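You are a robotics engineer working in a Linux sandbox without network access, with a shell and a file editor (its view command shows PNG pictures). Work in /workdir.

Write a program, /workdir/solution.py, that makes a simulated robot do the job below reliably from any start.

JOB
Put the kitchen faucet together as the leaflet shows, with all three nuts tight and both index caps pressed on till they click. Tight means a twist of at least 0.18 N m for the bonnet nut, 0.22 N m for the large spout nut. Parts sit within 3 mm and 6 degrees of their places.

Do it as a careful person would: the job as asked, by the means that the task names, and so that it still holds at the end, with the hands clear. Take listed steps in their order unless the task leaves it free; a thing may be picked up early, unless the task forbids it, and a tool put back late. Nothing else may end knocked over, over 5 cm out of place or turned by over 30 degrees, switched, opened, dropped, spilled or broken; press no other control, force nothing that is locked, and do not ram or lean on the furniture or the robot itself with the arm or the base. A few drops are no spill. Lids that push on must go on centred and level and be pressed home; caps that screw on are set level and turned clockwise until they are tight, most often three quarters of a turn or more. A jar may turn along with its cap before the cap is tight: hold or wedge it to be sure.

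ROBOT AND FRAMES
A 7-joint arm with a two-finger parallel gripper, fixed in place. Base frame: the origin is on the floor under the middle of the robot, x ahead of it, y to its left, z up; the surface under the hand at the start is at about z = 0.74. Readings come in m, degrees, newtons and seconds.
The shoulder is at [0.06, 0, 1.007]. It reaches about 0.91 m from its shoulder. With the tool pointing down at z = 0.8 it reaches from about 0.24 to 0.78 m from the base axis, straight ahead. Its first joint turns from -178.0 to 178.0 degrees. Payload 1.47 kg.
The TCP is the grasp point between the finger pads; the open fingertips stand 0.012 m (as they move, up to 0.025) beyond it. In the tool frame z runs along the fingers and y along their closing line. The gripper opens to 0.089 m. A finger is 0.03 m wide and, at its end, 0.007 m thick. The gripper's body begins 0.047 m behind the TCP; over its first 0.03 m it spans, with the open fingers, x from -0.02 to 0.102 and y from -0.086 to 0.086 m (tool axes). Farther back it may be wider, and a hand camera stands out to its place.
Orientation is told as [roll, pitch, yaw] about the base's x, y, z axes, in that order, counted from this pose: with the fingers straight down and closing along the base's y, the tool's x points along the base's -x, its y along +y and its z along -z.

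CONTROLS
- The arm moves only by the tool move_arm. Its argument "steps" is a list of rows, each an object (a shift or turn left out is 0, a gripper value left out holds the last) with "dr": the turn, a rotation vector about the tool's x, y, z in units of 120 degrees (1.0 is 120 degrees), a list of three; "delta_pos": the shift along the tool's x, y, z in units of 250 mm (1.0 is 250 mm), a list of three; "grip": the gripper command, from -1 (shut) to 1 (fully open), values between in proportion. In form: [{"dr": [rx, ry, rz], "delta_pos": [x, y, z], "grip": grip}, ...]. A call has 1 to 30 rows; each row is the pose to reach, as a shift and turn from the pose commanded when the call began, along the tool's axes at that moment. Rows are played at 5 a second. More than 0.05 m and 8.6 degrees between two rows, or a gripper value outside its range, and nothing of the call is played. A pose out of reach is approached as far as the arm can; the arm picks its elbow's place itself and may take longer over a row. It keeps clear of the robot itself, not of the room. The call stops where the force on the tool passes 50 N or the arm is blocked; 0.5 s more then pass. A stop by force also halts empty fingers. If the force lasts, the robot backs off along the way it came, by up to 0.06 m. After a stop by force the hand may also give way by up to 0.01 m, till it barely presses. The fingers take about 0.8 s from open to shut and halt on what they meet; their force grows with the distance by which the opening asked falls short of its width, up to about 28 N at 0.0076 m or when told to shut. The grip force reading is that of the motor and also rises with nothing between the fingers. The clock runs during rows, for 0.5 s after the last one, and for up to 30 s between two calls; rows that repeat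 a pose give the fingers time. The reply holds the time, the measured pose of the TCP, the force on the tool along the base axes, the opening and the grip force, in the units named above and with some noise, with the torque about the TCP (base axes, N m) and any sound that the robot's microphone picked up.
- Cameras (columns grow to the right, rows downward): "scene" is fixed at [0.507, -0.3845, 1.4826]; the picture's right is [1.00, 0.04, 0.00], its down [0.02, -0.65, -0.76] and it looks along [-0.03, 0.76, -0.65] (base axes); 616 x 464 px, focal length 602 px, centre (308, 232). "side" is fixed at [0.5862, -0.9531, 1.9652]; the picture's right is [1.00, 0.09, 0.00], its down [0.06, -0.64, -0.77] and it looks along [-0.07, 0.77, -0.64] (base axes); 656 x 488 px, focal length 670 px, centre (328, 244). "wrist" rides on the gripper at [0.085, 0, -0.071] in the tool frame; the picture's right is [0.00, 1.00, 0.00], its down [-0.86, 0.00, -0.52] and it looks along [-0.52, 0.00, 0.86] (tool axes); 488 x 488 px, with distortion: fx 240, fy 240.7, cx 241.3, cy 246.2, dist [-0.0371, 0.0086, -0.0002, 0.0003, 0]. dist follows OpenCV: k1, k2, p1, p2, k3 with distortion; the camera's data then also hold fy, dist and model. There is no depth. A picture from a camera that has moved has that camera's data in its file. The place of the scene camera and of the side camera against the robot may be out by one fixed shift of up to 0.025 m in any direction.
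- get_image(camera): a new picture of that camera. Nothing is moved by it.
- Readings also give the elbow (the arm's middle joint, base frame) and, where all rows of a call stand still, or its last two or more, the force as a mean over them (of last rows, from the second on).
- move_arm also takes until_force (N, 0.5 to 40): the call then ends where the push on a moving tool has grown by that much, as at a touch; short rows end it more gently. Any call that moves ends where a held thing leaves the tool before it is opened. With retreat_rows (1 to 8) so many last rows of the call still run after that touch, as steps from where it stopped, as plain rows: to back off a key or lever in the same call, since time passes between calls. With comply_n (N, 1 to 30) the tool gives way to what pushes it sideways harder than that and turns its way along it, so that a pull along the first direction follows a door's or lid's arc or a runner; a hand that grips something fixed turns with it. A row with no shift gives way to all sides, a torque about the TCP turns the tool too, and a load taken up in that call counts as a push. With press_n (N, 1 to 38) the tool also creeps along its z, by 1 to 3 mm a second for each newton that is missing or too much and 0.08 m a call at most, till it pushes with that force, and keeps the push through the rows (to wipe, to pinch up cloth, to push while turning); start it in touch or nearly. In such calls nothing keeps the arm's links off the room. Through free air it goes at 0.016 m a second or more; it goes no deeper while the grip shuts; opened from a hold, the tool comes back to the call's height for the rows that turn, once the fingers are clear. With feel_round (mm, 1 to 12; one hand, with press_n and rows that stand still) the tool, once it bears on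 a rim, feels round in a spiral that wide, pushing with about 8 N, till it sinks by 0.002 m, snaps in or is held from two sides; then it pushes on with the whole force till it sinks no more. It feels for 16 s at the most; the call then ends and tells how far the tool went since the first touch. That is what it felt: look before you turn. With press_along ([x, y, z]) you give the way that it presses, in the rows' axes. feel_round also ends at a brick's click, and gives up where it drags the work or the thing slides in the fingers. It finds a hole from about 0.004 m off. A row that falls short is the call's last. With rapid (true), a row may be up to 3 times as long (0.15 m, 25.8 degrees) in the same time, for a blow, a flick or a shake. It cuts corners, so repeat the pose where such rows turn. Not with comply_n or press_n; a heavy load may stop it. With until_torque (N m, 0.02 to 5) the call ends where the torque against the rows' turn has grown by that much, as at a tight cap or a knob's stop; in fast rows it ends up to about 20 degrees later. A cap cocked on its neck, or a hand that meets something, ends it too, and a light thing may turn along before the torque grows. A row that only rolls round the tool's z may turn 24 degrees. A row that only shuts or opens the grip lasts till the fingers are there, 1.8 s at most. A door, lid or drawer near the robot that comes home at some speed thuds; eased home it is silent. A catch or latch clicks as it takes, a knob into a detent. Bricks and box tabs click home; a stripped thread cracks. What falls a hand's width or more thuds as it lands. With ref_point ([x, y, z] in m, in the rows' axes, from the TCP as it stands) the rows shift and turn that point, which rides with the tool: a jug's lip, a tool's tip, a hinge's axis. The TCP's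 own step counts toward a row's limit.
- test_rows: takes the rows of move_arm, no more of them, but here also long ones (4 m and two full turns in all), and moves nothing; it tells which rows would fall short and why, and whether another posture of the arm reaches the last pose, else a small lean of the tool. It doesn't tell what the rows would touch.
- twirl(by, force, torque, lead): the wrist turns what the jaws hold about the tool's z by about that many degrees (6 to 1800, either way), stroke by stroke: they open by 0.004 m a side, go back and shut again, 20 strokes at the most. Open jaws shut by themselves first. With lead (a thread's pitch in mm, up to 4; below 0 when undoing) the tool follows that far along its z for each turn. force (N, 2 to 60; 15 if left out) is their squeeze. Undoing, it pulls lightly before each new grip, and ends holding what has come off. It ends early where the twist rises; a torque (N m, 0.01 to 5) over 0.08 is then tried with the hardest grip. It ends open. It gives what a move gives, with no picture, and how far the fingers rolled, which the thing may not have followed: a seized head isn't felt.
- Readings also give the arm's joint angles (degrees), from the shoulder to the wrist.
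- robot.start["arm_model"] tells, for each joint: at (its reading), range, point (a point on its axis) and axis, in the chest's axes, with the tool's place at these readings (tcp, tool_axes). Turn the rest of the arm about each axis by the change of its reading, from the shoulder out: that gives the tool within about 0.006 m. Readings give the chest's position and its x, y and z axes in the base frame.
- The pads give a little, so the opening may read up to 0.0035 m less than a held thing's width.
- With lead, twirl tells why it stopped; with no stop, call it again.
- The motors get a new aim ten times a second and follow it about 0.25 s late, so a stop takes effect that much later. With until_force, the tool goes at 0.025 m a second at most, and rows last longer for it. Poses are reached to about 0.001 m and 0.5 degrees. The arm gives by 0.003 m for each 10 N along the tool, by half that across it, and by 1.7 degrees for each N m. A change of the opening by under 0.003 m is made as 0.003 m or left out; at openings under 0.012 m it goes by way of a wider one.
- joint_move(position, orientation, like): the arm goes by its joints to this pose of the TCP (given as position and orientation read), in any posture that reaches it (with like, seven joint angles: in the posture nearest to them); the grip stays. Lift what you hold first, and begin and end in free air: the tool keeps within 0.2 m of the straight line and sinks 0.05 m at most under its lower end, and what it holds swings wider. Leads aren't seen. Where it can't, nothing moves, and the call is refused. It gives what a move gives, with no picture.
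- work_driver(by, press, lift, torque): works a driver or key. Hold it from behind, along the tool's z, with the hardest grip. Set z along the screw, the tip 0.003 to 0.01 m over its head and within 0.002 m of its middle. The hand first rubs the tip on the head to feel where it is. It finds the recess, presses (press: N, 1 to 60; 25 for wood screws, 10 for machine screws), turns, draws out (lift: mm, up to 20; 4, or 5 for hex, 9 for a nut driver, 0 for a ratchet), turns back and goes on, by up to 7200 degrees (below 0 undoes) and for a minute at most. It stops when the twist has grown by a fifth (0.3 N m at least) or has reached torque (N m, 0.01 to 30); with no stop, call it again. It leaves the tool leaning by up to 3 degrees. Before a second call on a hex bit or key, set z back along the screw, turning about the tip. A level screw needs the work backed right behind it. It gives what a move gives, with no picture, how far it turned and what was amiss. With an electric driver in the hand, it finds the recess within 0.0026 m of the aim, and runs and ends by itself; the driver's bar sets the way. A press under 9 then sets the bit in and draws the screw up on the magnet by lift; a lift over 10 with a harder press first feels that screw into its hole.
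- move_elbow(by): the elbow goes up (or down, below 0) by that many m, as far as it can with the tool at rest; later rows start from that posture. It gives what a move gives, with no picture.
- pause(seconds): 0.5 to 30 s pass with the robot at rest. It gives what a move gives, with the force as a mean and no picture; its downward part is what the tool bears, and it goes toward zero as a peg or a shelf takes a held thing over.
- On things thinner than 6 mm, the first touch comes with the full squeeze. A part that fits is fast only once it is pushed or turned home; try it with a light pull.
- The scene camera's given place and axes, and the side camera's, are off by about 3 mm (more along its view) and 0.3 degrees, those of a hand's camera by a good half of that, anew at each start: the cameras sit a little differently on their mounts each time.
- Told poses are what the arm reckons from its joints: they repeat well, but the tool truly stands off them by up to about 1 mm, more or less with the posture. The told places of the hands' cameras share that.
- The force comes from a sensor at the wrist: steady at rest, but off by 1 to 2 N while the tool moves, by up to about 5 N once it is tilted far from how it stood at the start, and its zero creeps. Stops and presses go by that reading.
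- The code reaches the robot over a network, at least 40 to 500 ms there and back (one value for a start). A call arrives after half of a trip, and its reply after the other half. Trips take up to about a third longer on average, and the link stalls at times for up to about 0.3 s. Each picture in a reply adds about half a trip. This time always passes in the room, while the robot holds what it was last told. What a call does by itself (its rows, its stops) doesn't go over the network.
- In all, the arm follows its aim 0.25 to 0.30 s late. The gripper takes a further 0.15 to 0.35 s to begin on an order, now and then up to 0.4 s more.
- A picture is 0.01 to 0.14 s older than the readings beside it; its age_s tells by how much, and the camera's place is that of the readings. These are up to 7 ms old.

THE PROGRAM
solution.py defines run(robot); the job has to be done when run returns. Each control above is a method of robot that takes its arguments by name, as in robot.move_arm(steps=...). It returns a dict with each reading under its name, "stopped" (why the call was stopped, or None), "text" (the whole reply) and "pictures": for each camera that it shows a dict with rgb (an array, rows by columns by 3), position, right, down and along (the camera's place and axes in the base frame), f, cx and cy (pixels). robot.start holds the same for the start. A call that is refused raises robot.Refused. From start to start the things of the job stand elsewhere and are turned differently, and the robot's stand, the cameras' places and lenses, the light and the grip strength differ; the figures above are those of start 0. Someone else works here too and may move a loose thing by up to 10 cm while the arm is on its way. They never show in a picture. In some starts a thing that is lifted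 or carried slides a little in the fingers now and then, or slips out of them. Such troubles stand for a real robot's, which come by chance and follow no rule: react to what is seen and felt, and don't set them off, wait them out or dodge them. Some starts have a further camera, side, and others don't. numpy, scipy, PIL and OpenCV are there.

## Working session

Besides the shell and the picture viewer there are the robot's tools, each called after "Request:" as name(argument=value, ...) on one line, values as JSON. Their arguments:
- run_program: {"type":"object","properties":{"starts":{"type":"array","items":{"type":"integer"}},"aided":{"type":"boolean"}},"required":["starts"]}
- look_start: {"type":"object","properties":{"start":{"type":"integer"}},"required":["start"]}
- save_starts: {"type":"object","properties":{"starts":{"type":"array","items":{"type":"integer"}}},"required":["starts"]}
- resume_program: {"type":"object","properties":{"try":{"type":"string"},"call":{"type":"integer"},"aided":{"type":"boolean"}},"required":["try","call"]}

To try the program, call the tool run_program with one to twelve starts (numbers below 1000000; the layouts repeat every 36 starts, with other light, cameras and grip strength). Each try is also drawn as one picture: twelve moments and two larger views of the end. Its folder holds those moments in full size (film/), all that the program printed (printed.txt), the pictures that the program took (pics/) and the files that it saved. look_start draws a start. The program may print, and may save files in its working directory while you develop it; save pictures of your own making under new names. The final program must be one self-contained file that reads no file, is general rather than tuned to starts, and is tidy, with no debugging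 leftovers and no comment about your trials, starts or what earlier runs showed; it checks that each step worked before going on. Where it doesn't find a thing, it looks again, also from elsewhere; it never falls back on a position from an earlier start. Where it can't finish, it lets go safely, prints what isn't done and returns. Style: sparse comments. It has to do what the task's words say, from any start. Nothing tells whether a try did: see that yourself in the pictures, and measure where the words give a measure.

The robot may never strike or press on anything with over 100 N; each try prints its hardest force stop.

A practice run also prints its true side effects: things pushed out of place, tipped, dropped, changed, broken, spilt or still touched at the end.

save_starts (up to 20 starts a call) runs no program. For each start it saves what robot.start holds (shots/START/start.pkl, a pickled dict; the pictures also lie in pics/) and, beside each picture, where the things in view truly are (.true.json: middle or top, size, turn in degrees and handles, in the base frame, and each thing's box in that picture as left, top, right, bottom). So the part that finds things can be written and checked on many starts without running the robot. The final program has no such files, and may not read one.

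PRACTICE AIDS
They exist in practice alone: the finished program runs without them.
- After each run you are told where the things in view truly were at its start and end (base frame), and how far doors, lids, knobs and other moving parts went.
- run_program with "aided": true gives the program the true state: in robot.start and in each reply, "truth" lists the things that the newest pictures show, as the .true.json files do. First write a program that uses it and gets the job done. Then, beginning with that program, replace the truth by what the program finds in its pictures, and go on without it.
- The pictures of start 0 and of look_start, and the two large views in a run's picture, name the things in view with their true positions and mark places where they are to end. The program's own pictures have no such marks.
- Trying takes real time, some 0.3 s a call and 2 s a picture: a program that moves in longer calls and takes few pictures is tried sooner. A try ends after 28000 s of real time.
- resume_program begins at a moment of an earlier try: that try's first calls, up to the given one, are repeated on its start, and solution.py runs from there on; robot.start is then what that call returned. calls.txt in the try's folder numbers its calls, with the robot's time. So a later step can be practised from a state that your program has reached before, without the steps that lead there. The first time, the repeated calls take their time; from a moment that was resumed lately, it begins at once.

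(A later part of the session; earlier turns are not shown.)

Request:
run_program(starts=[36,38,39,42,46,48,50,57,61,65], aided=true)

```text
start 36: the program ran to its end; ended at 220 s after 108 calls; force stops 0; side effects: none; picture: runs/021_start36/film.png
truly, at the start (base frame, m): hot cartridge middle [0.434, 0.635, 0.777], turned -82.0 degrees; faucet knob middle [0.247, 0.4, 0.752], turned -109.0 degrees; cold cartridge middle [0.389, 0.391, 0.777], turned -98.0 degrees; faucet knob middle [0.546, 0.166, 0.752], turned 4.0 degrees; spout bushing middle [0.484, 0.208, 0.756], turned 122.0 degrees; gooseneck spout middle [0.71, 0.101, 0.852], turned -45.0 degrees; bonnet nut middle [0.417, 0.547, 0.752], turned -176.0 degrees; hot index cap middle [0.306, 0.603, 0.747], turned 79.0 degrees; bonnet nut middle [0.464, 0.14, 0.752], turned -40.0 degrees; cold index cap middle [0.56, 0.09, 0.747], turned -165.0 degrees; large spout nut middle [0.405, 0.283, 0.751], turned -150.0 degrees
truly, at the end (base frame, m): hot cartridge middle [0.513, 0.436, 0.785], turned -20.0 degrees; faucet knob middle [0.247, 0.4, 0.752], turned -109.0 degrees; cold cartridge middle [0.629, 0.328, 0.755], turned 40.0 degrees; faucet knob middle [0.546, 0.166, 0.752], turned 4.0 degrees; spout bushing middle [0.484, 0.208, 0.756], turned 122.0 degrees; gooseneck spout middle [0.71, 0.101, 0.852], turned -45.0 degrees; bonnet nut middle [0.417, 0.547, 0.752], turned -176.0 degrees; hot index cap middle [0.306, 0.603, 0.747], turned 79.0 degrees; bonnet nut middle [0.464, 0.14, 0.752], turned -40.0 degrees; cold index cap middle [0.56, 0.09, 0.747], turned -165.0 degrees; large spout nut middle [0.405, 0.283, 0.751], turned -150.0 degrees; faucet leaflet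 middle [0.678, 0.433, 0.873], turned -45.0 degrees
truly, parts that move: vise jaw slides from 0 (shut) to 33 (open) mm: 0 at the start, 0 to 0 on the way, 0 at the end
dropped hot cartridge at [-102.   -1.   80.]
skip the arm was stopped: the held thing left the tool
skip the fingers met something on the way to the bushing [#69 pick]
skip no free way for the hand [#71 pick]
skip no free way for the hand [#71 pick]
skip no free way for the hand [#72 pick]
skip no free way for the hand [#72 pick]
skip no free way for the hand [#72 pick]
skip no free way for the hand [#73 pick]
skip no free way for the hand [#73 pick]
hot cartridge [-97.  57.  46.] 118
faucet knob [-259. -156.   13.] 0
cold cartridge [62. 63. 16.] 81
faucet knob [ 118. -110.   13.] 0
spout bushing [  44. -124.   17.] 0
bonnet nut [-243.   68.   13.] 0
hot index cap [-361.   29.    8.] 0
bonnet nut [  78. -187.   13.] 0
cold index cap [ 181. -154.    8.] 0
large spout nut [ -65. -127.   12.] 0
calls 108 time 220 cpu 34 pics 36

start 38: the program ran to its end; ended at 331 s after 219 calls; force stops 0; side effects: none; picture: runs/021_start38/film.png
truly, at the start (base frame, m): hot cartridge middle [0.51, 0.626, 0.777], turned 129.0 degrees; faucet knob middle [0.478, 0.572, 0.752], turned 39.0 degrees; cold cartridge middle [0.352, 0.527, 0.777], turned -40.0 degrees; faucet knob middle [0.587, 0.155, 0.752], turned -118.0 degrees; spout bushing middle [0.468, 0.476, 0.756], turned 87.0 degrees; gooseneck spout middle [0.78, 0.101, 0.852], turned -45.0 degrees; bonnet nut middle [0.336, 0.41, 0.752], turned -156.0 degrees; hot index cap middle [0.255, 0.475, 0.747], turned -2.0 degrees; bonnet nut middle [0.691, 0.109, 0.752], turned -28.0 degrees; cold index cap middle [0.48, 0.189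, 0.747], turned -87.0 degrees; large spout nut middle [0.641, 0.043, 0.751], turned -42.0 degrees
truly, at the end (base frame, m): hot cartridge middle [0.521, 0.56, 0.754], turned 146.0 degrees; faucet knob middle [0.485, 0.556, 0.762], turned -143.0 degrees; cold cartridge middle [0.397, 0.578, 0.755], turned -40.0 degrees; faucet knob middle [0.58, 0.154, 0.752], turned -78.0 degrees; spout bushing middle [0.535, 0.488, 0.755], turned -82.0 degrees; gooseneck spout middle [0.78, 0.101, 0.852], turned -45.0 degrees; bonnet nut middle [0.526, 0.221, 0.758], turned 176.0 degrees; hot index cap middle [0.3, 0.511, 0.747], turned -2.0 degrees; bonnet nut middle [0.683, 0.105, 0.752], turned -27.0 degrees; cold index cap middle [0.613, 0.236, 0.747], turned -90.0 degrees; large spout nut middle [0.623, 0.2, 0.751], turned -4.0 degrees; faucet leaflet middle [0.747, 0.438, 0.873], turned -46.0 degrees
truly, parts that move: vise jaw slides from 0 (shut) to 33 (open) mm: 0 at the start, 0 to 0 on the way, 0 at the end
dropped hot cartridge at [-282.  136.   69.]
dropped cold cartridge at [-324.  -43.   66.]
dropped bushing at [-95.   6.  73.]
dropped bonnet nut at [ 193. -120.   32.]
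dropped bonnet nut at [102.  -2.  89.]
dropped large nut at [-0.  1. 51.]
dropped knob at [-101.    0.   91.]
dropped knob at [  99. -144.   28.]
skip the hot cap is not under the fingers [#164 still_there]
dropped cold cap at [102.  -0.  93.]
hot cartridge [-227.   98.   13.] 81
faucet knob [-250.   70.   21.] 90
cold cartridge [-327.   23.   14.] 81
faucet knob [ 102. -147.   11.] 0
spout bushing [-166.   57.   14.] 80
bonnet nut [  17. -137.   17.] 90
hot index cap [-348.  -93.    6.] 0
bonnet nut [ 210. -108.   11.] 0
cold index cap [ 67. -65.   6.] 0
large spout nut [100. -84.  10.] 0
calls 219 time 331 cpu 19 pics 63

start 39: the program ran to its end; ended at 245 s after 151 calls; force stops 0; side effects: faucet knob1 is still touched; picture: runs/021_start39/film.png
truly, at the start (base frame, m): hot cartridge middle [0.293, 0.401, 0.777], turned 1.0 degrees; faucet knob middle [0.439, 0.362, 0.752], turned 117.0 degrees; cold cartridge middle [0.449, 0.435, 0.777], turned -131.0 degrees; faucet knob middle [0.781, -0.002, 0.752], turned -175.0 degrees; spout bushing middle [0.507, 0.57, 0.756], turned 176.0 degrees; gooseneck spout middle [0.78, 0.101, 0.852], turned -45.0 degrees; bonnet nut middle [0.383, 0.299, 0.752], turned 167.0 degrees; hot index cap middle [0.467, 0.521, 0.747], turned 163.0 degrees; bonnet nut middle [0.58, 0.136, 0.752], turned 109.0 degrees; cold index cap middle [0.636, 0.03, 0.747], turned -75.0 degrees; large spout nut middle [0.49, 0.244, 0.751], turned -118.0 degrees
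truly, at the end (base frame, m): hot cartridge middle [0.291, 0.344, 0.755], turned -104.0 degrees; faucet knob middle [0.466, 0.377, 0.752], turned 114.0 degrees; cold cartridge middle [0.455, 0.489, 0.755], turned 171.0 degrees; faucet knob middle [0.716, -0.047, 0.832], turned -175.0 degrees; spout bushing middle [0.62, 0.413, 0.77], turned -60.0 degrees; gooseneck spout middle [0.78, 0.101, 0.852], turned -45.0 degrees; bonnet nut middle [0.415, 0.293, 0.752], turned 167.0 degrees; hot index cap middle [0.512, 0.549, 0.747], turned 54.0 degrees; bonnet nut middle [0.572, 0.22, 0.758], turned 109.0 degrees; cold index cap middle [0.636, 0.03, 0.747], turned -75.0 degrees; large spout nut middle [0.49, 0.244, 0.751], turned -117.0 degrees
truly, parts that move: vise jaw slides from 0 (shut) to 33 (open) mm: 0 at the start, 0 to 0 on the way, 0 at the end
dropped hot cartridge at [-123.  -19.   80.]
dropped cold cartridge at [-190.  -39.   66.]
dropped bushing at [-22.  20.  69.]
dropped bonnet nut at [-40. -46.  74.]
dropped bonnet nut at [-18. -91.  60.]
dropped large nut at [ -27. -146.   18.]
dropped knob at [-102.    0.   90.]
Traceback (most recent call last):
  File "/workdir/trace_dev.py", line 58, in go
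    try: main(job)
         ~~~~^^^^^
  File "/workdir/trace_dev.py", line 76, in drops
    seat=job.plan.port_pose(part,job.in_hand,port)[0]; job.travel(moved(seat,UP*(f.entry-f.seat+.015)))
         ~~~~~~~~~~~~~~~~~~~~~~~~~~~~~~~~~~~~~~~~~^^^
TypeError: 'NoneType' object is not subscriptable
calls 151 time 245 cpu 18 pics 38

start 42: the program ran to its end; ended at 360 s after 219 calls; force stops 0; side effects: faucet hot on the floor; faucet hot cap on the floor; picture: runs/021_start42/film.png
truly, at the start (base frame, m): hot cartridge middle [0.409, 0.276, 0.777], turned 138.0 degrees; faucet knob middle [0.189, 0.433, 0.752], turned 12.0 degrees; cold cartridge middle [0.274, 0.327, 0.777], turned 164.0 degrees; faucet knob middle [0.723, -0.057, 0.752], turned -104.0 degrees; spout bushing middle [0.438, 0.436, 0.756], turned 113.0 degrees; gooseneck spout middle [0.745, 0.066, 0.852], turned -45.0 degrees; bonnet nut middle [0.692, 0.106, 0.752], turned 112.0 degrees; hot index cap middle [0.49, 0.106, 0.747], turned -100.0 degrees; bonnet nut middle [0.387, 0.221, 0.752], turned -60.0 degrees; cold index cap middle [0.559, 0.056, 0.747], turned 109.0 degrees; large spout nut middle [0.513, 0.189, 0.751], turned -45.0 degrees
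truly, at the end (base frame, m): hot cartridge middle [0.131, 0.251, 0.015], turned -22.0 degrees; faucet knob middle [0.477, 0.293, 0.766], turned -77.0 degrees; cold cartridge middle [0.388, 0.291, 0.755], turned -57.0 degrees; faucet knob middle [0.668, -0.019, 0.752], turned -84.0 degrees; spout bushing middle [0.437, 0.435, 0.756], turned 119.0 degrees; gooseneck spout middle [0.745, 0.066, 0.852], turned -45.0 degrees; bonnet nut middle [0.687, 0.033, 0.752], turned 138.0 degrees; hot index cap middle [1.423, -0.741, 0.009], turned 85.0 degrees; bonnet nut middle [0.447, 0.287, 0.752], turned -63.0 degrees; cold index cap middle [0.602, 0.141, 0.747], turned 111.0 degrees; large spout nut middle [0.516, 0.258, 0.763], turned -132.0 degrees; faucet leaflet middle [0.683, 0.428, 0.873], turned -49.0 degrees
truly, parts that move: vise jaw slides from 0 (shut) to 33 (open) mm: 0 at the start, 0 to 0 on the way, 0 at the end
dropped hot cartridge at [-105. -131.   66.]
dropped cold cartridge at [ 46. -29.  77.]
dropped bushing at [-199.    2.   50.]
dropped bonnet nut at [ 60. -35.  58.]
skip the bonnet nut is not under the fingers [#97 still_there]
dropped large nut at [  7. -23.  48.]
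dropped knob at [ 277. -158.  111.]
dropped knob at [ 29. -30.  83.]
dropped hot cap at [  71. -194.   30.]
dropped cold cap at [103.   1.  93.]
hot cartridge [-286. -345. -726.] 81
faucet knob [-71. -71.  25.] 64
cold cartridge [-132. -135.   14.] 81
faucet knob [ 285. -157.   11.] 0
spout bushing [-199.    1.   15.] 0
bonnet nut [ 262. -107.   11.] 0
hot index cap [1329. -135. -732.] 89
bonnet nut [-88. -97.  11.] 0
cold index cap [125. -90.   6.] 0
large spout nut [-18. -68.  22.] 90
calls 219 time 360 cpu 19 pics 59

start 46: the program ran to its end; ended at 358 s after 225 calls; force stops 0; side effects: faucet cold cap on the floor; picture: runs/021_start46/film.png
truly, at the start (base frame, m): hot cartridge middle [0.461, 0.319, 0.777], turned -19.0 degrees; faucet knob middle [0.32, 0.309, 0.752], turned 53.0 degrees; cold cartridge middle [0.527, 0.452, 0.777], turned -54.0 degrees; faucet knob middle [0.58, 0.152, 0.752], turned 59.0 degrees; spout bushing middle [0.656, 0.022, 0.756], turned 142.0 degrees; gooseneck spout middle [0.816, -0.005, 0.852], turned -45.0 degrees; bonnet nut middle [0.372, 0.478, 0.752], turned -60.0 degrees; hot index cap middle [0.493, 0.27, 0.747], turned -130.0 degrees; bonnet nut middle [0.748, 0.023, 0.752], turned 90.0 degrees; cold index cap middle [0.593, 0.043, 0.747], turned 92.0 degrees; large spout nut middle [0.438, 0.197, 0.751], turned 92.0 degrees
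truly, at the end (base frame, m): 
truly, parts that move: vise jaw slides from 0 (shut) to 33 (open) mm: 0 at the start, 0 to 0 on the way, 0 at the end; vise crank turns from 0 (shut) to 1980 (open) degrees: 0 at the start, 0 to 0 on the way, 0 at the end
dropped hot cartridge at [-119.   -9.   80.]
dropped cold cartridge at [101.  -0.  79.]
dropped bushing at [ 148. -136.   49.]
dropped bonnet nut at [-102.   -1.   91.]
dropped bonnet nut at [102.  -0.  96.]
dropped large nut at [-128. -166.   28.]
dropped knob at [-101.   -1.   91.]
dropped knob at [102.   1.  92.]
dropped hot cap at [-142.  -77.   30.]
dropped cold cap at [102.  -0.  92.]
hot cartridge [-195.  -72.   14.] 81
faucet knob [-291. -171.   11.] 0
cold cartridge [-13.  64.  14.] 81
faucet knob [  4. -98.  11.] 0
spout bushing [ 150. -136.   15.] 0
bonnet nut [-373.  -15.   11.] 0
hot index cap [-141.  -76.    6.] 0
bonnet nut [214. -71.  11.] 0
cold index cap [  90. -166.    6.] 0
large spout nut [-128. -167.   10.] 0
calls 225 time 358 cpu 16 pics 62

start 48: the program ran to its end; ended at 324 s after 219 calls; force stops 0; side effects: none; picture: runs/021_start48/film.png
truly, at the start (base frame, m): hot cartridge middle [0.392, 0.445, 0.777], turned 77.0 degrees; faucet knob middle [0.278, 0.504, 0.752], turned -120.0 degrees; cold cartridge middle [0.211, 0.565, 0.777], turned 26.0 degrees; faucet knob middle [0.665, 0.236, 0.752], turned -155.0 degrees; spout bushing middle [0.463, 0.39, 0.756], turned -33.0 degrees; gooseneck spout middle [0.745, 0.207, 0.852], turned -45.0 degrees; bonnet nut middle [0.407, 0.535, 0.752], turned -72.0 degrees; hot index cap middle [0.457, 0.692, 0.747], turned -95.0 degrees; bonnet nut middle [0.624, 0.153, 0.752], turned -172.0 degrees; cold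 index cap middle [0.592, 0.286, 0.747], turned -166.0 degrees; large spout nut middle [0.539, 0.244, 0.751], turned 41.0 degrees
truly, at the end (base frame, m): hot cartridge middle [0.419, 0.43, 0.755], turned 161.0 degrees; faucet knob middle [0.363, 0.48, 0.762], turned -101.0 degrees; cold cartridge middle [0.289, 0.625, 0.755], turned -31.0 degrees; faucet knob middle [0.691, 0.181, 0.752], turned 175.0 degrees; spout bushing middle [0.473, 0.438, 0.755], turned -180.0 degrees; gooseneck spout middle [0.745, 0.207, 0.852], turned -45.0 degrees; bonnet nut middle [0.649, 0.449, 0.758], turned -139.0 degrees; hot index cap middle [0.419, 0.581, 0.749], turned -13.0 degrees; bonnet nut middle [0.612, 0.206, 0.752], turned 126.0 degrees; cold index cap middle [0.65, 0.248, 0.749], turned -106.0 degrees; large spout nut middle [0.384, 0.308, 0.751], turned 106.0 degrees; faucet leaflet middle [0.721, 0.532, 0.873], turned -45.0 degrees
truly, parts that move: vise jaw slides from 0 (shut) to 33 (open) mm: 0 at the start, 0 to 0 on the way, 0 at the end; vise crank turns from 0 (shut) to 1980 (open) degrees: 0 at the start, 0 to 0 on the way, 0 at the end
dropped hot cartridge at [-108.  -18.   80.]
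dropped cold cartridge at [-351. -167.   66.]
dropped bushing at [-10. -29.  66.]
dropped bonnet nut at [-101.   -4.   91.]
dropped bonnet nut at [102.  -0.  92.]
dropped large nut at [-1.  1. 50.]
skip the knob is not where it was [#127 spot_again]
dropped knob at [-88. -85.  57.]
dropped hot cap at [-102.   -1.   95.]
dropped cold cap at [103.   5.  94.]
hot cartridge [-106. -113.   16.] 81
faucet knob [-181. -118.   23.] 90
cold cartridge [-336.  -68.   16.] 81
faucet knob [262. -97.  13.] 0
spout bushing [-74. -70.  16.] 80
bonnet nut [43. 63. 19.] 90
hot index cap [-213.   -7.   10.] 90
bonnet nut [ 189. -135.   13.] 0
cold index cap [186. -79.  10.] 88
large spout nut [ -45. -224.   12.] 180
calls 219 time 324 cpu 23 pics 60

start 50: the program ran to its end; ended at 359 s after 221 calls; force stops 0; side effects: none; picture: runs/021_start50/film.png
truly, at the start (base frame, m): hot cartridge middle [0.504, 0.449, 0.777], turned 11.0 degrees; faucet knob middle [0.312, 0.319, 0.752], turned -155.0 degrees; cold cartridge middle [0.526, 0.391, 0.777], turned 133.0 degrees; faucet knob middle [0.613, 0.086, 0.752], turned -64.0 degrees; spout bushing middle [0.722, 0.03, 0.756], turned 16.0 degrees; gooseneck spout middle [0.816, -0.005, 0.852], turned -45.0 degrees; bonnet nut middle [0.441, 0.154, 0.752], turned 53.0 degrees; hot index cap middle [0.258, 0.352, 0.747], turned 133.0 degrees; bonnet nut middle [0.437, 0.265, 0.752], turned 70.0 degrees; cold index cap middle [0.651, -0.035, 0.747], turned 87.0 degrees; large spout nut middle [0.55, 0.181, 0.751], turned 30.0 degrees
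truly, at the end (base frame, m): hot cartridge middle [0.509, 0.496, 0.753], turned 13.0 degrees; faucet knob middle [0.327, 0.338, 0.762], turned 153.0 degrees; cold cartridge middle [0.578, 0.396, 0.755], turned 48.0 degrees; faucet knob middle [0.623, 0.068, 0.752], turned -57.0 degrees; spout bushing middle [0.666, 0.043, 0.756], turned 18.0 degrees; gooseneck spout middle [0.816, -0.005, 0.852], turned -45.0 degrees; bonnet nut middle [0.567, 0.116, 0.758], turned 175.0 degrees; hot index cap middle [0.382, 0.334, 0.747], turned 122.0 degrees; bonnet nut middle [0.481, 0.27, 0.752], turned 70.0 degrees; cold index cap middle [0.725, -0.151, 0.749], turned -172.0 degrees; large spout nut middle [0.567, 0.177, 0.751], turned 52.0 degrees; faucet leaflet middle [0.79, 0.335, 0.873], turned -47.0 degrees
truly, parts that move: vise jaw slides from 0 (shut) to 33 (open) mm: 0 at the start, 0 to 0 on the way, 0 at the end
dropped hot cartridge at [-193.   35.   86.]
dropped cold cartridge at [-204.   34.   67.]
skip the bushing is not under the fingers [#64 still_there]
dropped bonnet nut at [-101.   -0.   92.]
dropped bonnet nut at [ 62. -39.  79.]
dropped large nut at [-17. -47.  42.]
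dropped knob at [-305. -169.   28.]
dropped knob at [  86. -125.   32.]
dropped hot cap at [-180.  -54.   75.]
dropped cold cap at [ 185. -180.   29.]
hot cartridge [-291.   94.   13.] 90
faucet knob [-308. -146.   22.] 90
cold cartridge [-172.   72.   15.] 81
faucet knob [  92. -128.   12.] 0
spout bushing [ 140. -115.   16.] 0
bonnet nut [  18. -134.   18.] 90
hot index cap [-267. -110.    7.] 0
bonnet nut [-151.  -86.   12.] 0
cold index cap [ 319. -211.    9.] 89
large spout nut [-25. -91.  11.] 0
calls 221 time 358 cpu 16 pics 63

start 57: the program ran to its end; ended at 294 s after 197 calls; force stops 0; side effects: faucet bush on the floor; picture: runs/021_start57/film.png
truly, at the start (base frame, m): hot cartridge middle [0.601, 0.421, 0.777], turned -18.0 degrees; faucet knob middle [0.629, 0.251, 0.752], turned 156.0 degrees; cold cartridge middle [0.502, 0.227, 0.777], turned -34.0 degrees; faucet knob middle [0.445, -0.206, 0.752], turned -154.0 degrees; spout bushing middle [0.52, 0.119, 0.756], turned -5.0 degrees; gooseneck spout middle [0.574, -0.23, 0.852], turned -90.0 degrees; bonnet nut middle [0.467, 0.31, 0.752], turned -134.0 degrees; hot index cap middle [0.474, 0.056, 0.747], turned 162.0 degrees; bonnet nut middle [0.713, -0.195, 0.752], turned -20.0 degrees; cold index cap middle [0.562, -0.166, 0.747], turned 160.0 degrees; large spout nut middle [0.442, -0.002, 0.751], turned -176.0 degrees; faucet leaflet middle [0.79, 0.095, 0.873], turned -90.0 degrees
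truly, at the end (base frame, m): hot cartridge middle [0.593, 0.243, 0.753], turned -2.0 degrees; faucet knob middle [0.671, 0.284, 0.752], turned 155.0 degrees; cold cartridge middle [0.557, 0.242, 0.754], turned -35.0 degrees; faucet knob middle [0.433, -0.204, 0.762], turned -31.0 degrees; spout bushing middle [0.547, 0.096, 0.016], turned 166.0 degrees; gooseneck spout middle [0.574, -0.23, 0.852], turned -90.0 degrees; bonnet nut middle [0.547, 0.041, 0.758], turned -95.0 degrees; hot index cap middle [0.45, 0.099, 0.747], turned 148.0 degrees; bonnet nut middle [0.679, -0.029, 0.758], turned -23.0 degrees; cold index cap middle [0.551, -0.117, 0.747], turned 175.0 degrees; large spout nut middle [0.479, 0.04, 0.751], turned -178.0 degrees; faucet leaflet middle [0.791, 0.096, 0.873], turned -90.0 degrees
truly, parts that move: vise jaw slides from 0 (shut) to 33 (open) mm: 0 at the start, 0 to 0 on the way, 0 at the end; vise crank turns from 0 (shut) to 1980 (open) degrees: 0 at the start, 0 to 0 on the way, 0 at the end
dropped hot cartridge at [-101.   -0.   79.]
dropped cold cartridge at [-176. -115.   67.]
dropped bushing at [-1.  0. 64.]
dropped bonnet nut at [-30.  19.  83.]
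dropped bonnet nut at [103.  -1.  90.]
dropped large nut at [ 10. -34.  47.]
dropped knob at [ 258. -167.   79.]
skip the knob is not where it was [#145 spot_again]
skip the hot cap is not where it was [#149 spot_again]
dropped cold cap at [101.  -1.  97.]
hot cartridge [-192.  -20.   13.] 90
faucet knob [-233.   58.   12.] 0
cold cartridge [-191.  -56.   14.] 81
faucet knob [ 255. -181.   22.] 90
spout bushing [ -45.  -67. -724.] 180
bonnet nut [ 10. -67.  18.] 90
hot index cap [ -48. -164.    7.] 0
bonnet nut [80. 65. 18.] 90
cold index cap [168. -63.   7.] 0
large spout nut [  11. -135.   11.] 0
calls 197 time 294 cpu 19 pics 54

start 61: the program ran to its end; ended at 231 s after 152 calls; force stops 0; side effects: faucet knob1 is still touched; picture: runs/021_start61/film.png
truly, at the start (base frame, m): hot cartridge middle [0.341, 0.359, 0.777], turned 116.0 degrees; faucet knob middle [0.313, 0.264, 0.752], turned -76.0 degrees; cold cartridge middle [0.323, 0.498, 0.777], turned 31.0 degrees; faucet knob middle [0.601, -0.041, 0.752], turned -30.0 degrees; spout bushing middle [0.53, 0.139, 0.756], turned 44.0 degrees; gooseneck spout middle [0.71, 0.031, 0.852], turned -45.0 degrees; bonnet nut middle [0.398, 0.245, 0.752], turned -49.0 degrees; hot index cap middle [0.499, 0.09, 0.747], turned -17.0 degrees; bonnet nut middle [0.657, 0.07, 0.752], turned -12.0 degrees; cold index cap middle [0.574, 0.101, 0.747], turned 58.0 degrees; large spout nut middle [0.467, 0.17, 0.751], turned 62.0 degrees
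truly, at the end (base frame, m): hot cartridge middle [0.406, 0.409, 0.755], turned 146.0 degrees; faucet knob middle [0.31, 0.252, 0.752], turned -71.0 degrees; cold cartridge middle [0.28, 0.541, 0.755], turned 39.0 degrees; faucet knob middle [0.579, -0.018, 0.832], turned -30.0 degrees; spout bushing middle [0.54, 0.258, 0.812], turned 63.0 degrees; gooseneck spout middle [0.71, 0.031, 0.852], turned -45.0 degrees; bonnet nut middle [0.424, 0.271, 0.752], turned -44.0 degrees; hot index cap middle [0.499, 0.09, 0.747], turned -17.0 degrees; bonnet nut middle [0.644, 0.082, 0.752], turned -11.0 degrees; cold index cap middle [0.574, 0.101, 0.747], turned 58.0 degrees; large spout nut middle [0.488, 0.203, 0.751], turned -177.0 degrees; faucet leaflet middle [0.688, 0.362, 0.873], turned -45.0 degrees
truly, parts that move: vise jaw slides from 0 (shut) to 33 (open) mm: 0 at the start, 0 to 0 on the way, 0 at the end
dropped hot cartridge at [-140.  -22.   79.]
dropped cold cartridge at [-187.   16.   77.]
dropped bushing at [ 0. -0. 64.]
dropped bonnet nut at [-102.    1.   92.]
dropped bonnet nut at [195. -52.  33.]
dropped large nut at [  10. -114.   28.]
dropped knob at [-165. -159.   27.]
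Traceback (most recent call last):
  File "/workdir/trace_dev.py", line 58, in go
    try: main(job)
         ~~~~^^^^^
  File "/workdir/trace_dev.py", line 76, in drops
    seat=job.plan.port_pose(part,job.in_hand,port)[0]; job.travel(moved(seat,UP*(f.entry-f.seat+.015)))
         ~~~~~~~~~~~~~~~~~~~~~~~~~~~~~~~~~~~~~~~~~^^^
TypeError: 'NoneType' object is not subscriptable
calls 152 time 231 cpu 16 pics 38

start 65: the program ran to its end; ended at 277 s after 152 calls; force stops 0; side effects: faucet knob0 is still touched; picture: runs/021_start65/film.png
truly, at the start (base frame, m): hot cartridge middle [0.5, 0.527, 0.777], turned 140.0 degrees; faucet knob middle [0.487, 0.161, 0.752], turned 66.0 degrees; cold cartridge middle [0.369, 0.35, 0.777], turned -4.0 degrees; faucet knob middle [0.659, 0.028, 0.752], turned 118.0 degrees; spout bushing middle [0.321, 0.297, 0.756], turned -85.0 degrees; gooseneck spout middle [0.78, 0.031, 0.852], turned -45.0 degrees; bonnet nut middle [0.523, 0.086, 0.752], turned 122.0 degrees; hot index cap middle [0.412, 0.323, 0.747], turned -21.0 degrees; bonnet nut middle [0.784, 0.128, 0.752], turned -104.0 degrees; cold index cap middle [0.424, 0.121, 0.747], turned 71.0 degrees; large spout nut middle [0.435, 0.245, 0.751], turned 44.0 degrees
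truly, at the end (base frame, m): hot cartridge middle [0.485, 0.461, 0.755], turned 159.0 degrees; faucet knob middle [0.488, 0.161, 0.833], turned 66.0 degrees; cold cartridge middle [0.315, 0.357, 0.755], turned 63.0 degrees; faucet knob middle [0.629, 0.08, 0.762], turned 54.0 degrees; spout bushing middle [0.612, 0.258, 0.812], turned -101.0 degrees; gooseneck spout middle [0.78, 0.031, 0.852], turned -45.0 degrees; bonnet nut middle [0.516, 0.084, 0.752], turned 108.0 degrees; hot index cap middle [0.412, 0.323, 0.747], turned -21.0 degrees; bonnet nut middle [0.668, 0.298, 0.752], turned 52.0 degrees; cold index cap middle [0.424, 0.121, 0.747], turned 71.0 degrees; large spout nut middle [0.437, 0.242, 0.751], turned 31.0 degrees; faucet leaflet middle [0.742, 0.392, 0.873], turned -45.0 degrees
truly, parts that move: vise jaw slides from 0 (shut) to 33 (open) mm: 0 at the start, 0 to 0 on the way, 0 at the end
dropped hot cartridge at [-269.  111.   66.]
dropped cold cartridge at [-236. -107.   66.]
dropped bushing at [ 0. -1. 63.]
dropped bonnet nut at [12.  2. 69.]
dropped bonnet nut at [  59. -184.   29.]
dropped large nut at [-116. -134.   28.]
dropped knob at [ 74. -78.  54.]
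Traceback (most recent call last):
  File "/workdir/trace_dev.py", line 58, in go
    try: main(job)
         ~~~~^^^^^
  File "/workdir/trace_dev.py", line 76, in drops
    seat=job.plan.port_pose(part,job.in_hand,port)[0]; job.travel(moved(seat,UP*(f.entry-f.seat+.015)))
         ~~~~~~~~~~~~~~~~~~~~~~~~~~~~~~~~~~~~~~~~~^^^
TypeError: 'NoneType' object is not subscriptable
calls 152 time 276 cpu 20 pics 38
```

```bash
cd /workdir; ls; wc -l src/*.py; cat src/a_base.py src/b_shapes.py
```

```text
__pycache__
build.sh
core.py
ctx.sh
d1.py
dev.py
e2e.py
g_job_old.py
ins.py
lib0.py
m1.py
m2.py
pics
pr.sh
runs
shots
show.py
slide.py
solution.py
src
start0
t1.py
t10.py
t11.py
t12.py
t13.py
t14.py
t15.py
t16.py
t17.py
t18.py
t19.py
t2.py
t20.py
t21.py
t22.py
t23.py
t24.py
t25.py
t26.py
t27.py
t28.py
t29.py
t3.py
t30.py
t31.py
t4.py
t5.py
t6.py
t7.py
t8.py
t9.py
tmp
tools.py
tq.py
trace_dev.py
vis0.py
   86 src/a_base.py
  170 src/b_shapes.py
  192 src/c_vision.py
  168 src/d_space.py
   86 src/e_arm.py
  201 src/f_bench.py
  281 src/g_plan.py
  518 src/h_job.py
 1702 total
"""Assembles the kitchen faucet: cartridges, bushing, nuts, knobs, caps, spout."""
import copy
import functools
import itertools

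import cv2
import numpy as np
from scipy.ndimage import map_coordinates, maximum_filter
from scipy.optimize import least_squares
from scipy.spatial.transform import Rotation

UP = np.array([0.0, 0.0, 1.0])
TOOL_AT_ZERO = np.diag([-1.0, 1.0, -1.0])
SHOULDER = np.array([0.06, 0.0, 1.007])
EYE = np.array([0.085, 0.0, -0.0713])
OPEN = 0.089


class Failed(Exception):
    """A step didn't work; it may be tried again."""


def unit(v):
    return v / np.linalg.norm(v, axis=-1, keepdims=True)


def spin(axis, degrees):
    return Rotation.from_rotvec(np.multiply.outer(degrees, axis), degrees=True).as_matrix()


def heading(v):
    return np.degrees(np.arctan2(v[..., 1], v[..., 0]))


def wrap(degrees, period=360):
    return (degrees + period / 2) % period - period / 2


def lean(axis):
    return np.degrees(np.arccos(np.clip(axis[2], -1, 1)))


def ring(radius, z=0.0, n=36):
    a = np.arange(n) * 2 * np.pi / n
    return np.c_[radius * np.cos(a), radius * np.sin(a), np.full(n, z)]


def hand_axes(azimuth, tilt):
    """Tool axes with the camera toward the azimuth and the fingers tilted the same way."""
    return spin(UP, azimuth) @ np.diag([1.0, -1.0, -1.0]) @ spin([0, 1, 0], tilt)


def tip_reach(width):
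    """How far the fingertips stand beyond the TCP."""
    return np.sqrt(0.055 ** 2 - (width / 2 - 0.009) ** 2) - 0.030


class Frame:
    def __init__(self, p, R=np.eye(3)):
        self.p, self.R = np.array(p, float), np.array(R, float)

    def out(self, points):
        return np.asarray(points) @ self.R.T + self.p

    def into(self, points):
        return (np.asarray(points) - self.p) @ self.R

    def __matmul__(self, other):
        return Frame(self.out(other.p), self.R @ other.R)

    def inverse(self):
        return Frame(-self.p @ self.R, self.R.T)

    def shifted(self, by):
        return Frame(self.p + by, self.R)

    def turned(self, rotation, about):
        return Frame(about + rotation @ (self.p - about), rotation @ self.R)

    @property
    def axis(self):
        return self.R[:, 2]

    @property
    def yaw(self):
        return heading(self.R[:, 0])


# ---------------------------------------------------------------- shapes
# outline(eye) gives the edges seen from a point, as points and steps along them.

def line(a, b, spacing):
    a, b = np.array(a, float), np.array(b, float)
    n = int(np.linalg.norm(b - a) / spacing) + 1
    return np.c_[a + np.outer((np.arange(n) + 0.5) / n, b - a), np.tile((b - a) / n, (n, 1))]


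def circle(radius, z):
    n = int(np.clip(radius * 2200, 14, 42))
    points = ring(radius, z, n)
    return np.c_[points, np.cross(UP, points) * 2 * np.pi / n]


class Turned:
    """A part built of layers (top, radius) about its z axis, with its middle at the origin."""

    def __init__(self, name, colour, layers, band, holes=(0, 0), hexagon=False, side_lean=90):
        self.name, self.colour, self.hexagon, self.side_lean = name, colour, hexagon, side_lean
        self.hue = colour if colour in ('red', 'blue') else 'metal'
        self.height = layers[-1][0]
        self.levels = np.array([0] + [top for top, _ in layers]) - self.height / 2
        self.radii = np.array([radius for _, radius in layers])
        self.radius = self.radii.max() * (1.155 if hexagon else 1)
        self.band, self.band_level = band, self.levels[band:band + 2].mean() * (self.hue != 'metal')
        rims = [circle(r, z) for r, z in zip(holes, self.levels[[0, -1]]) if r]
        for k, radius in enumerate(self.radii):
            for z, beyond in ((self.levels[k], k - 1), (self.levels[k + 1], k + 1)):
                if hexagon and k == 0:
                    corners = ring(self.radius, z, 12)[1::2]
                    rims += [line(a, b, 0.004) for a, b in zip(corners, np.roll(corners, 1, 0))]
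                elif not 0 <= beyond < len(layers) or self.radii[beyond] < radius - 0.0005:
                    rims.append(circle(radius, z))
        self.rims = np.concatenate(rims)

    def contains(self, points):
        layer = np.searchsorted(self.levels, points[..., 2])
        out = np.hypot(points[..., 0], points[..., 1])
        if self.hexagon:
            out = np.where(layer == 1, (points @ ring(1, 0, 6).T).max(-1), out)
        return out < np.r_[0, self.radii - 0.0002, 0][layer]

    def shown(self, points, eye):
        steps = np.array([1, 2, 4, 7, 11, 16, 22, 29, 37, 46])[:, None] * 0.001
        return ~self.contains(points[:, None] + unit(eye - points)[:, None] * steps).any(1)

    def outline(self, eye):
        edges, away = [self.rims], np.hypot(*eye[:2])
        for k, radius in enumerate(self.radii):
            if self.hexagon and k == 0:
                feet = ring(self.radius, 0, 12)[1::2]
            elif away > radius:
                feet = spin(UP, heading(eye) + np.degrees(np.arccos(radius / away)) * np.array([1, -1]))[:, :, 0] * radius
            else:
                continue
            edges += [line(foot + UP * self.levels[k], foot + UP * self.levels[k + 1], 0.004) for foot in feet]
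        edges = np.concatenate(edges)
        return edges[self.shown(edges[:, :3], eye)]

    def skin(self, eye):
        """Points that face the eye on the surfaces that bear the part's colour; bright metal mirrors the table aslant."""
        radius, (low, high) = self.radii[self.band], self.levels[self.band:self.band + 2]
        top = self.height / 2 if self.radii[-1] > 0.75 * radius else high
        points = np.r_[ring(0.75 * radius, top, 12), ring(0.9 * radius, low, 12), ring(radius, (low + high) / 2, 12)]
        normals = np.r_[ring(0, 1, 12), ring(0, -1, 12), ring(0.4 if self.colour == 'metal' else 1, 0, 12)]
        points = points[(unit(eye - points) * normals).sum(1) > 0.3]
        return points[self.shown(points, eye)]

    def solids(self, frame):
        middles, halves = (self.levels[1:] + self.levels[:-1]) / 2, np.diff(self.levels) / 2
        return [Solid(frame @ Frame(UP * z), r * self.radius / self.radii.max(), h)
                for z, r, h in zip(middles, self.radii, halves)]

    def balls(self):
        scale = self.radius / self.radii.max()
        return np.concatenate([np.c_[ring(r * scale - 0.002, z, 8), np.full(8, 0.003)]
                               for k, r in enumerate(self.radii) for z in self.levels[k:k + 2] + [0.002, -0.002]])

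    def drop(self, R):
        """Height of the middle over the lowest point."""
        return -(self.rims[:, :3] @ R[2]).min()


class Block:
    """A box with its origin in the middle of its top."""

    def __init__(self, length, width, height, holes=()):
        self.half, self.holes = np.array([length, width, height]) / 2, holes

    def outline(self, eye):
        corners = np.array([[1, 1, 0], [-1, 1, 0], [-1, -1, 0], [1, -1, 0]]) * self.half
        edges = [line(a, b, 0.007) for a, b in zip(corners, np.roll(corners, 1, 0))]
        return np.concatenate(edges + [circle(r, 0) + [x, y, 0, 0, 0, 0] for x, y, r in self.holes])

    def solids(self, frame):
        return [Solid(frame @ Frame(-UP * self.half[2]), *self.half)]


class Deck:
    """The faucet's base: origin on top of the middle port, x toward COLD, y toward the back."""
    ports = {'hot': (-0.1016, 0.0141, 0.010), 'middle': (0.0, 0.018, 0.0139), 'cold': (0.1016, 0.0141, 0.010)}
    height = 0.078

    def outline(self, eye):
        return np.concatenate([circle(r, 0) + [x, 0, 0, 0, 0, 0] for x, *radii in self.ports.values() for r in radii])

    def solids(self, frame):
        base = [Solid(frame @ Frame([0, 0, -0.0605]), 0.15, 0.045, 0.0175),
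                Solid(frame @ Frame([0, 0, -0.04]), 0.13, 0.028, 0.006),
                Solid(frame @ Frame([0, 0, -0.076]), 0.172, 0.011, 0.003)]
        return base + [Solid(frame @ Frame([x, 0, -0.02]), r, 0.02) for x, r, _ in self.ports.values()]


class Leaflet:
    """The leaning card: origin on the table in the middle of its lower edge."""
    half_width, length, slope = 0.21, 0.318, 57.0

    def outline(self, eye):
        top = spin([1, 0, 0], self.slope) @ [0, self.length, 0]
        side = np.array([self.half_width, 0, 0])
        return np.concatenate([line(-side, side, 0.012), line(top - side, top + side, 0.012),
                               line(side, top + side, 0.008), line(-side, top - side, 0.008)])

    def solids(self, frame):
        sheet = frame @ Frame([0, 0, 0], spin([1, 0, 0], self.slope))
        return [Solid(sheet @ Frame([0, self.length / 2, 0]), self.half_width, self.length / 2, 0.003),
                Solid(frame @ Frame([0, 0.095, 0]), self.half_width, 0.095, 0.002)]


class Spout:
    """The gooseneck: origin under its flange, z up the riser, nozzle toward -y."""
    name, tube, bend, riser, foot, flange = 'spout', 0.0099, 0.055, 0.1175, 0.034, 0.015

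    def __init__(self):
        arc = np.linspace(0, np.pi, 22)[1:]
        self.spine = np.r_[np.outer(np.linspace(0.008, self.riser, 15), UP),
                           np.c_[0 * arc, self.bend * (np.cos(arc) - 1), self.riser + self.bend * np.sin(arc)],
                           np.c_[np.zeros(4), np.full(4, -2 * self.bend), self.riser - 0.008 * np.arange(1, 5)]]

    def outline(self, eye):
        steps = np.gradient(self.spine, axis=0)
        out = unit(np.cross(steps, self.spine - eye)) * self.tube
        rim = circle(self.flange, 0.003)
        return np.r_[np.c_[self.spine + out, steps], np.c_[self.spine - out, steps], rim[rim[:, :2] @ eye[:2] > -0.0005]]

    def solids(self, frame):
        knots = self.spine[[0, 14, 18, 22, 25, 28, 32, 35, 39]]
        return [Solid(frame @ Frame((a + b) / 2, spin([1, 0, 0], np.degrees(np.arctan2(a[1] - b[1], b[2] - a[2])))),
                      self.tube + 0.002 * (a[2] > 0.1), np.linalg.norm(b - a) / 2 + 0.004) for a, b in zip(knots, knots[1:])]

    def balls(self):
        return np.r_[np.c_[self.spine[::2], np.full(20, 0.013)], [[0, 0, 0.004, 0.016], [0, 0, -0.025, 0.011]]]


CARTRIDGE = [(0.027, 0.0088), (0.0355, 0.0129), (0.074, 0.004)]
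CAP = [(0.0125, 0.0096), (0.014, 0.0083)]
HOT_CARTRIDGE = Turned('hot cartridge', 'red', CARTRIDGE, 1, side_lean=81)
COLD_CARTRIDGE = Turned('cold cartridge', 'blue', CARTRIDGE, 1, side_lean=81)
BUSHING = Turned('bushing', 'white', [(0.022, 0.013), (0.032, 0.0169)], 1, (0.0102, 0.0102), side_lean=80)
BONNET_NUT = Turned('bonnet nut', 'metal', [(0.0215, 0.0185), (0.024, 0.0184)], 0, (0.0145, 0.0051), True)
LARGE_NUT = Turned('large nut', 'metal', [(0.0195, 0.0225), (0.022, 0.0223)], 0, (0.0185, 0.0112), True)
KNOB = Turned('knob', 'black', [(0.021, 0.0225), (0.024, 0.0203)], 0, (0.0041, 0.0041))
HOT_CAP = Turned('hot cap', 'red', CAP, 0, (0.004, 0))
COLD_CAP = Turned('cold cap', 'blue', CAP, 0, (0.004, 0))
DECK, LEAFLET, SPOUT = Deck(), Leaflet(), Spout()
SPOUT_STAND = Block(0.07, 0.07, 0.038, [(0.028, 0.028, 0.003), (-0.028, -0.028, 0.003)])
RACK = Block(0.06, 0.12, 0.025, [(0, 0.03, 0.01), (0, -0.03, 0.01)])
```

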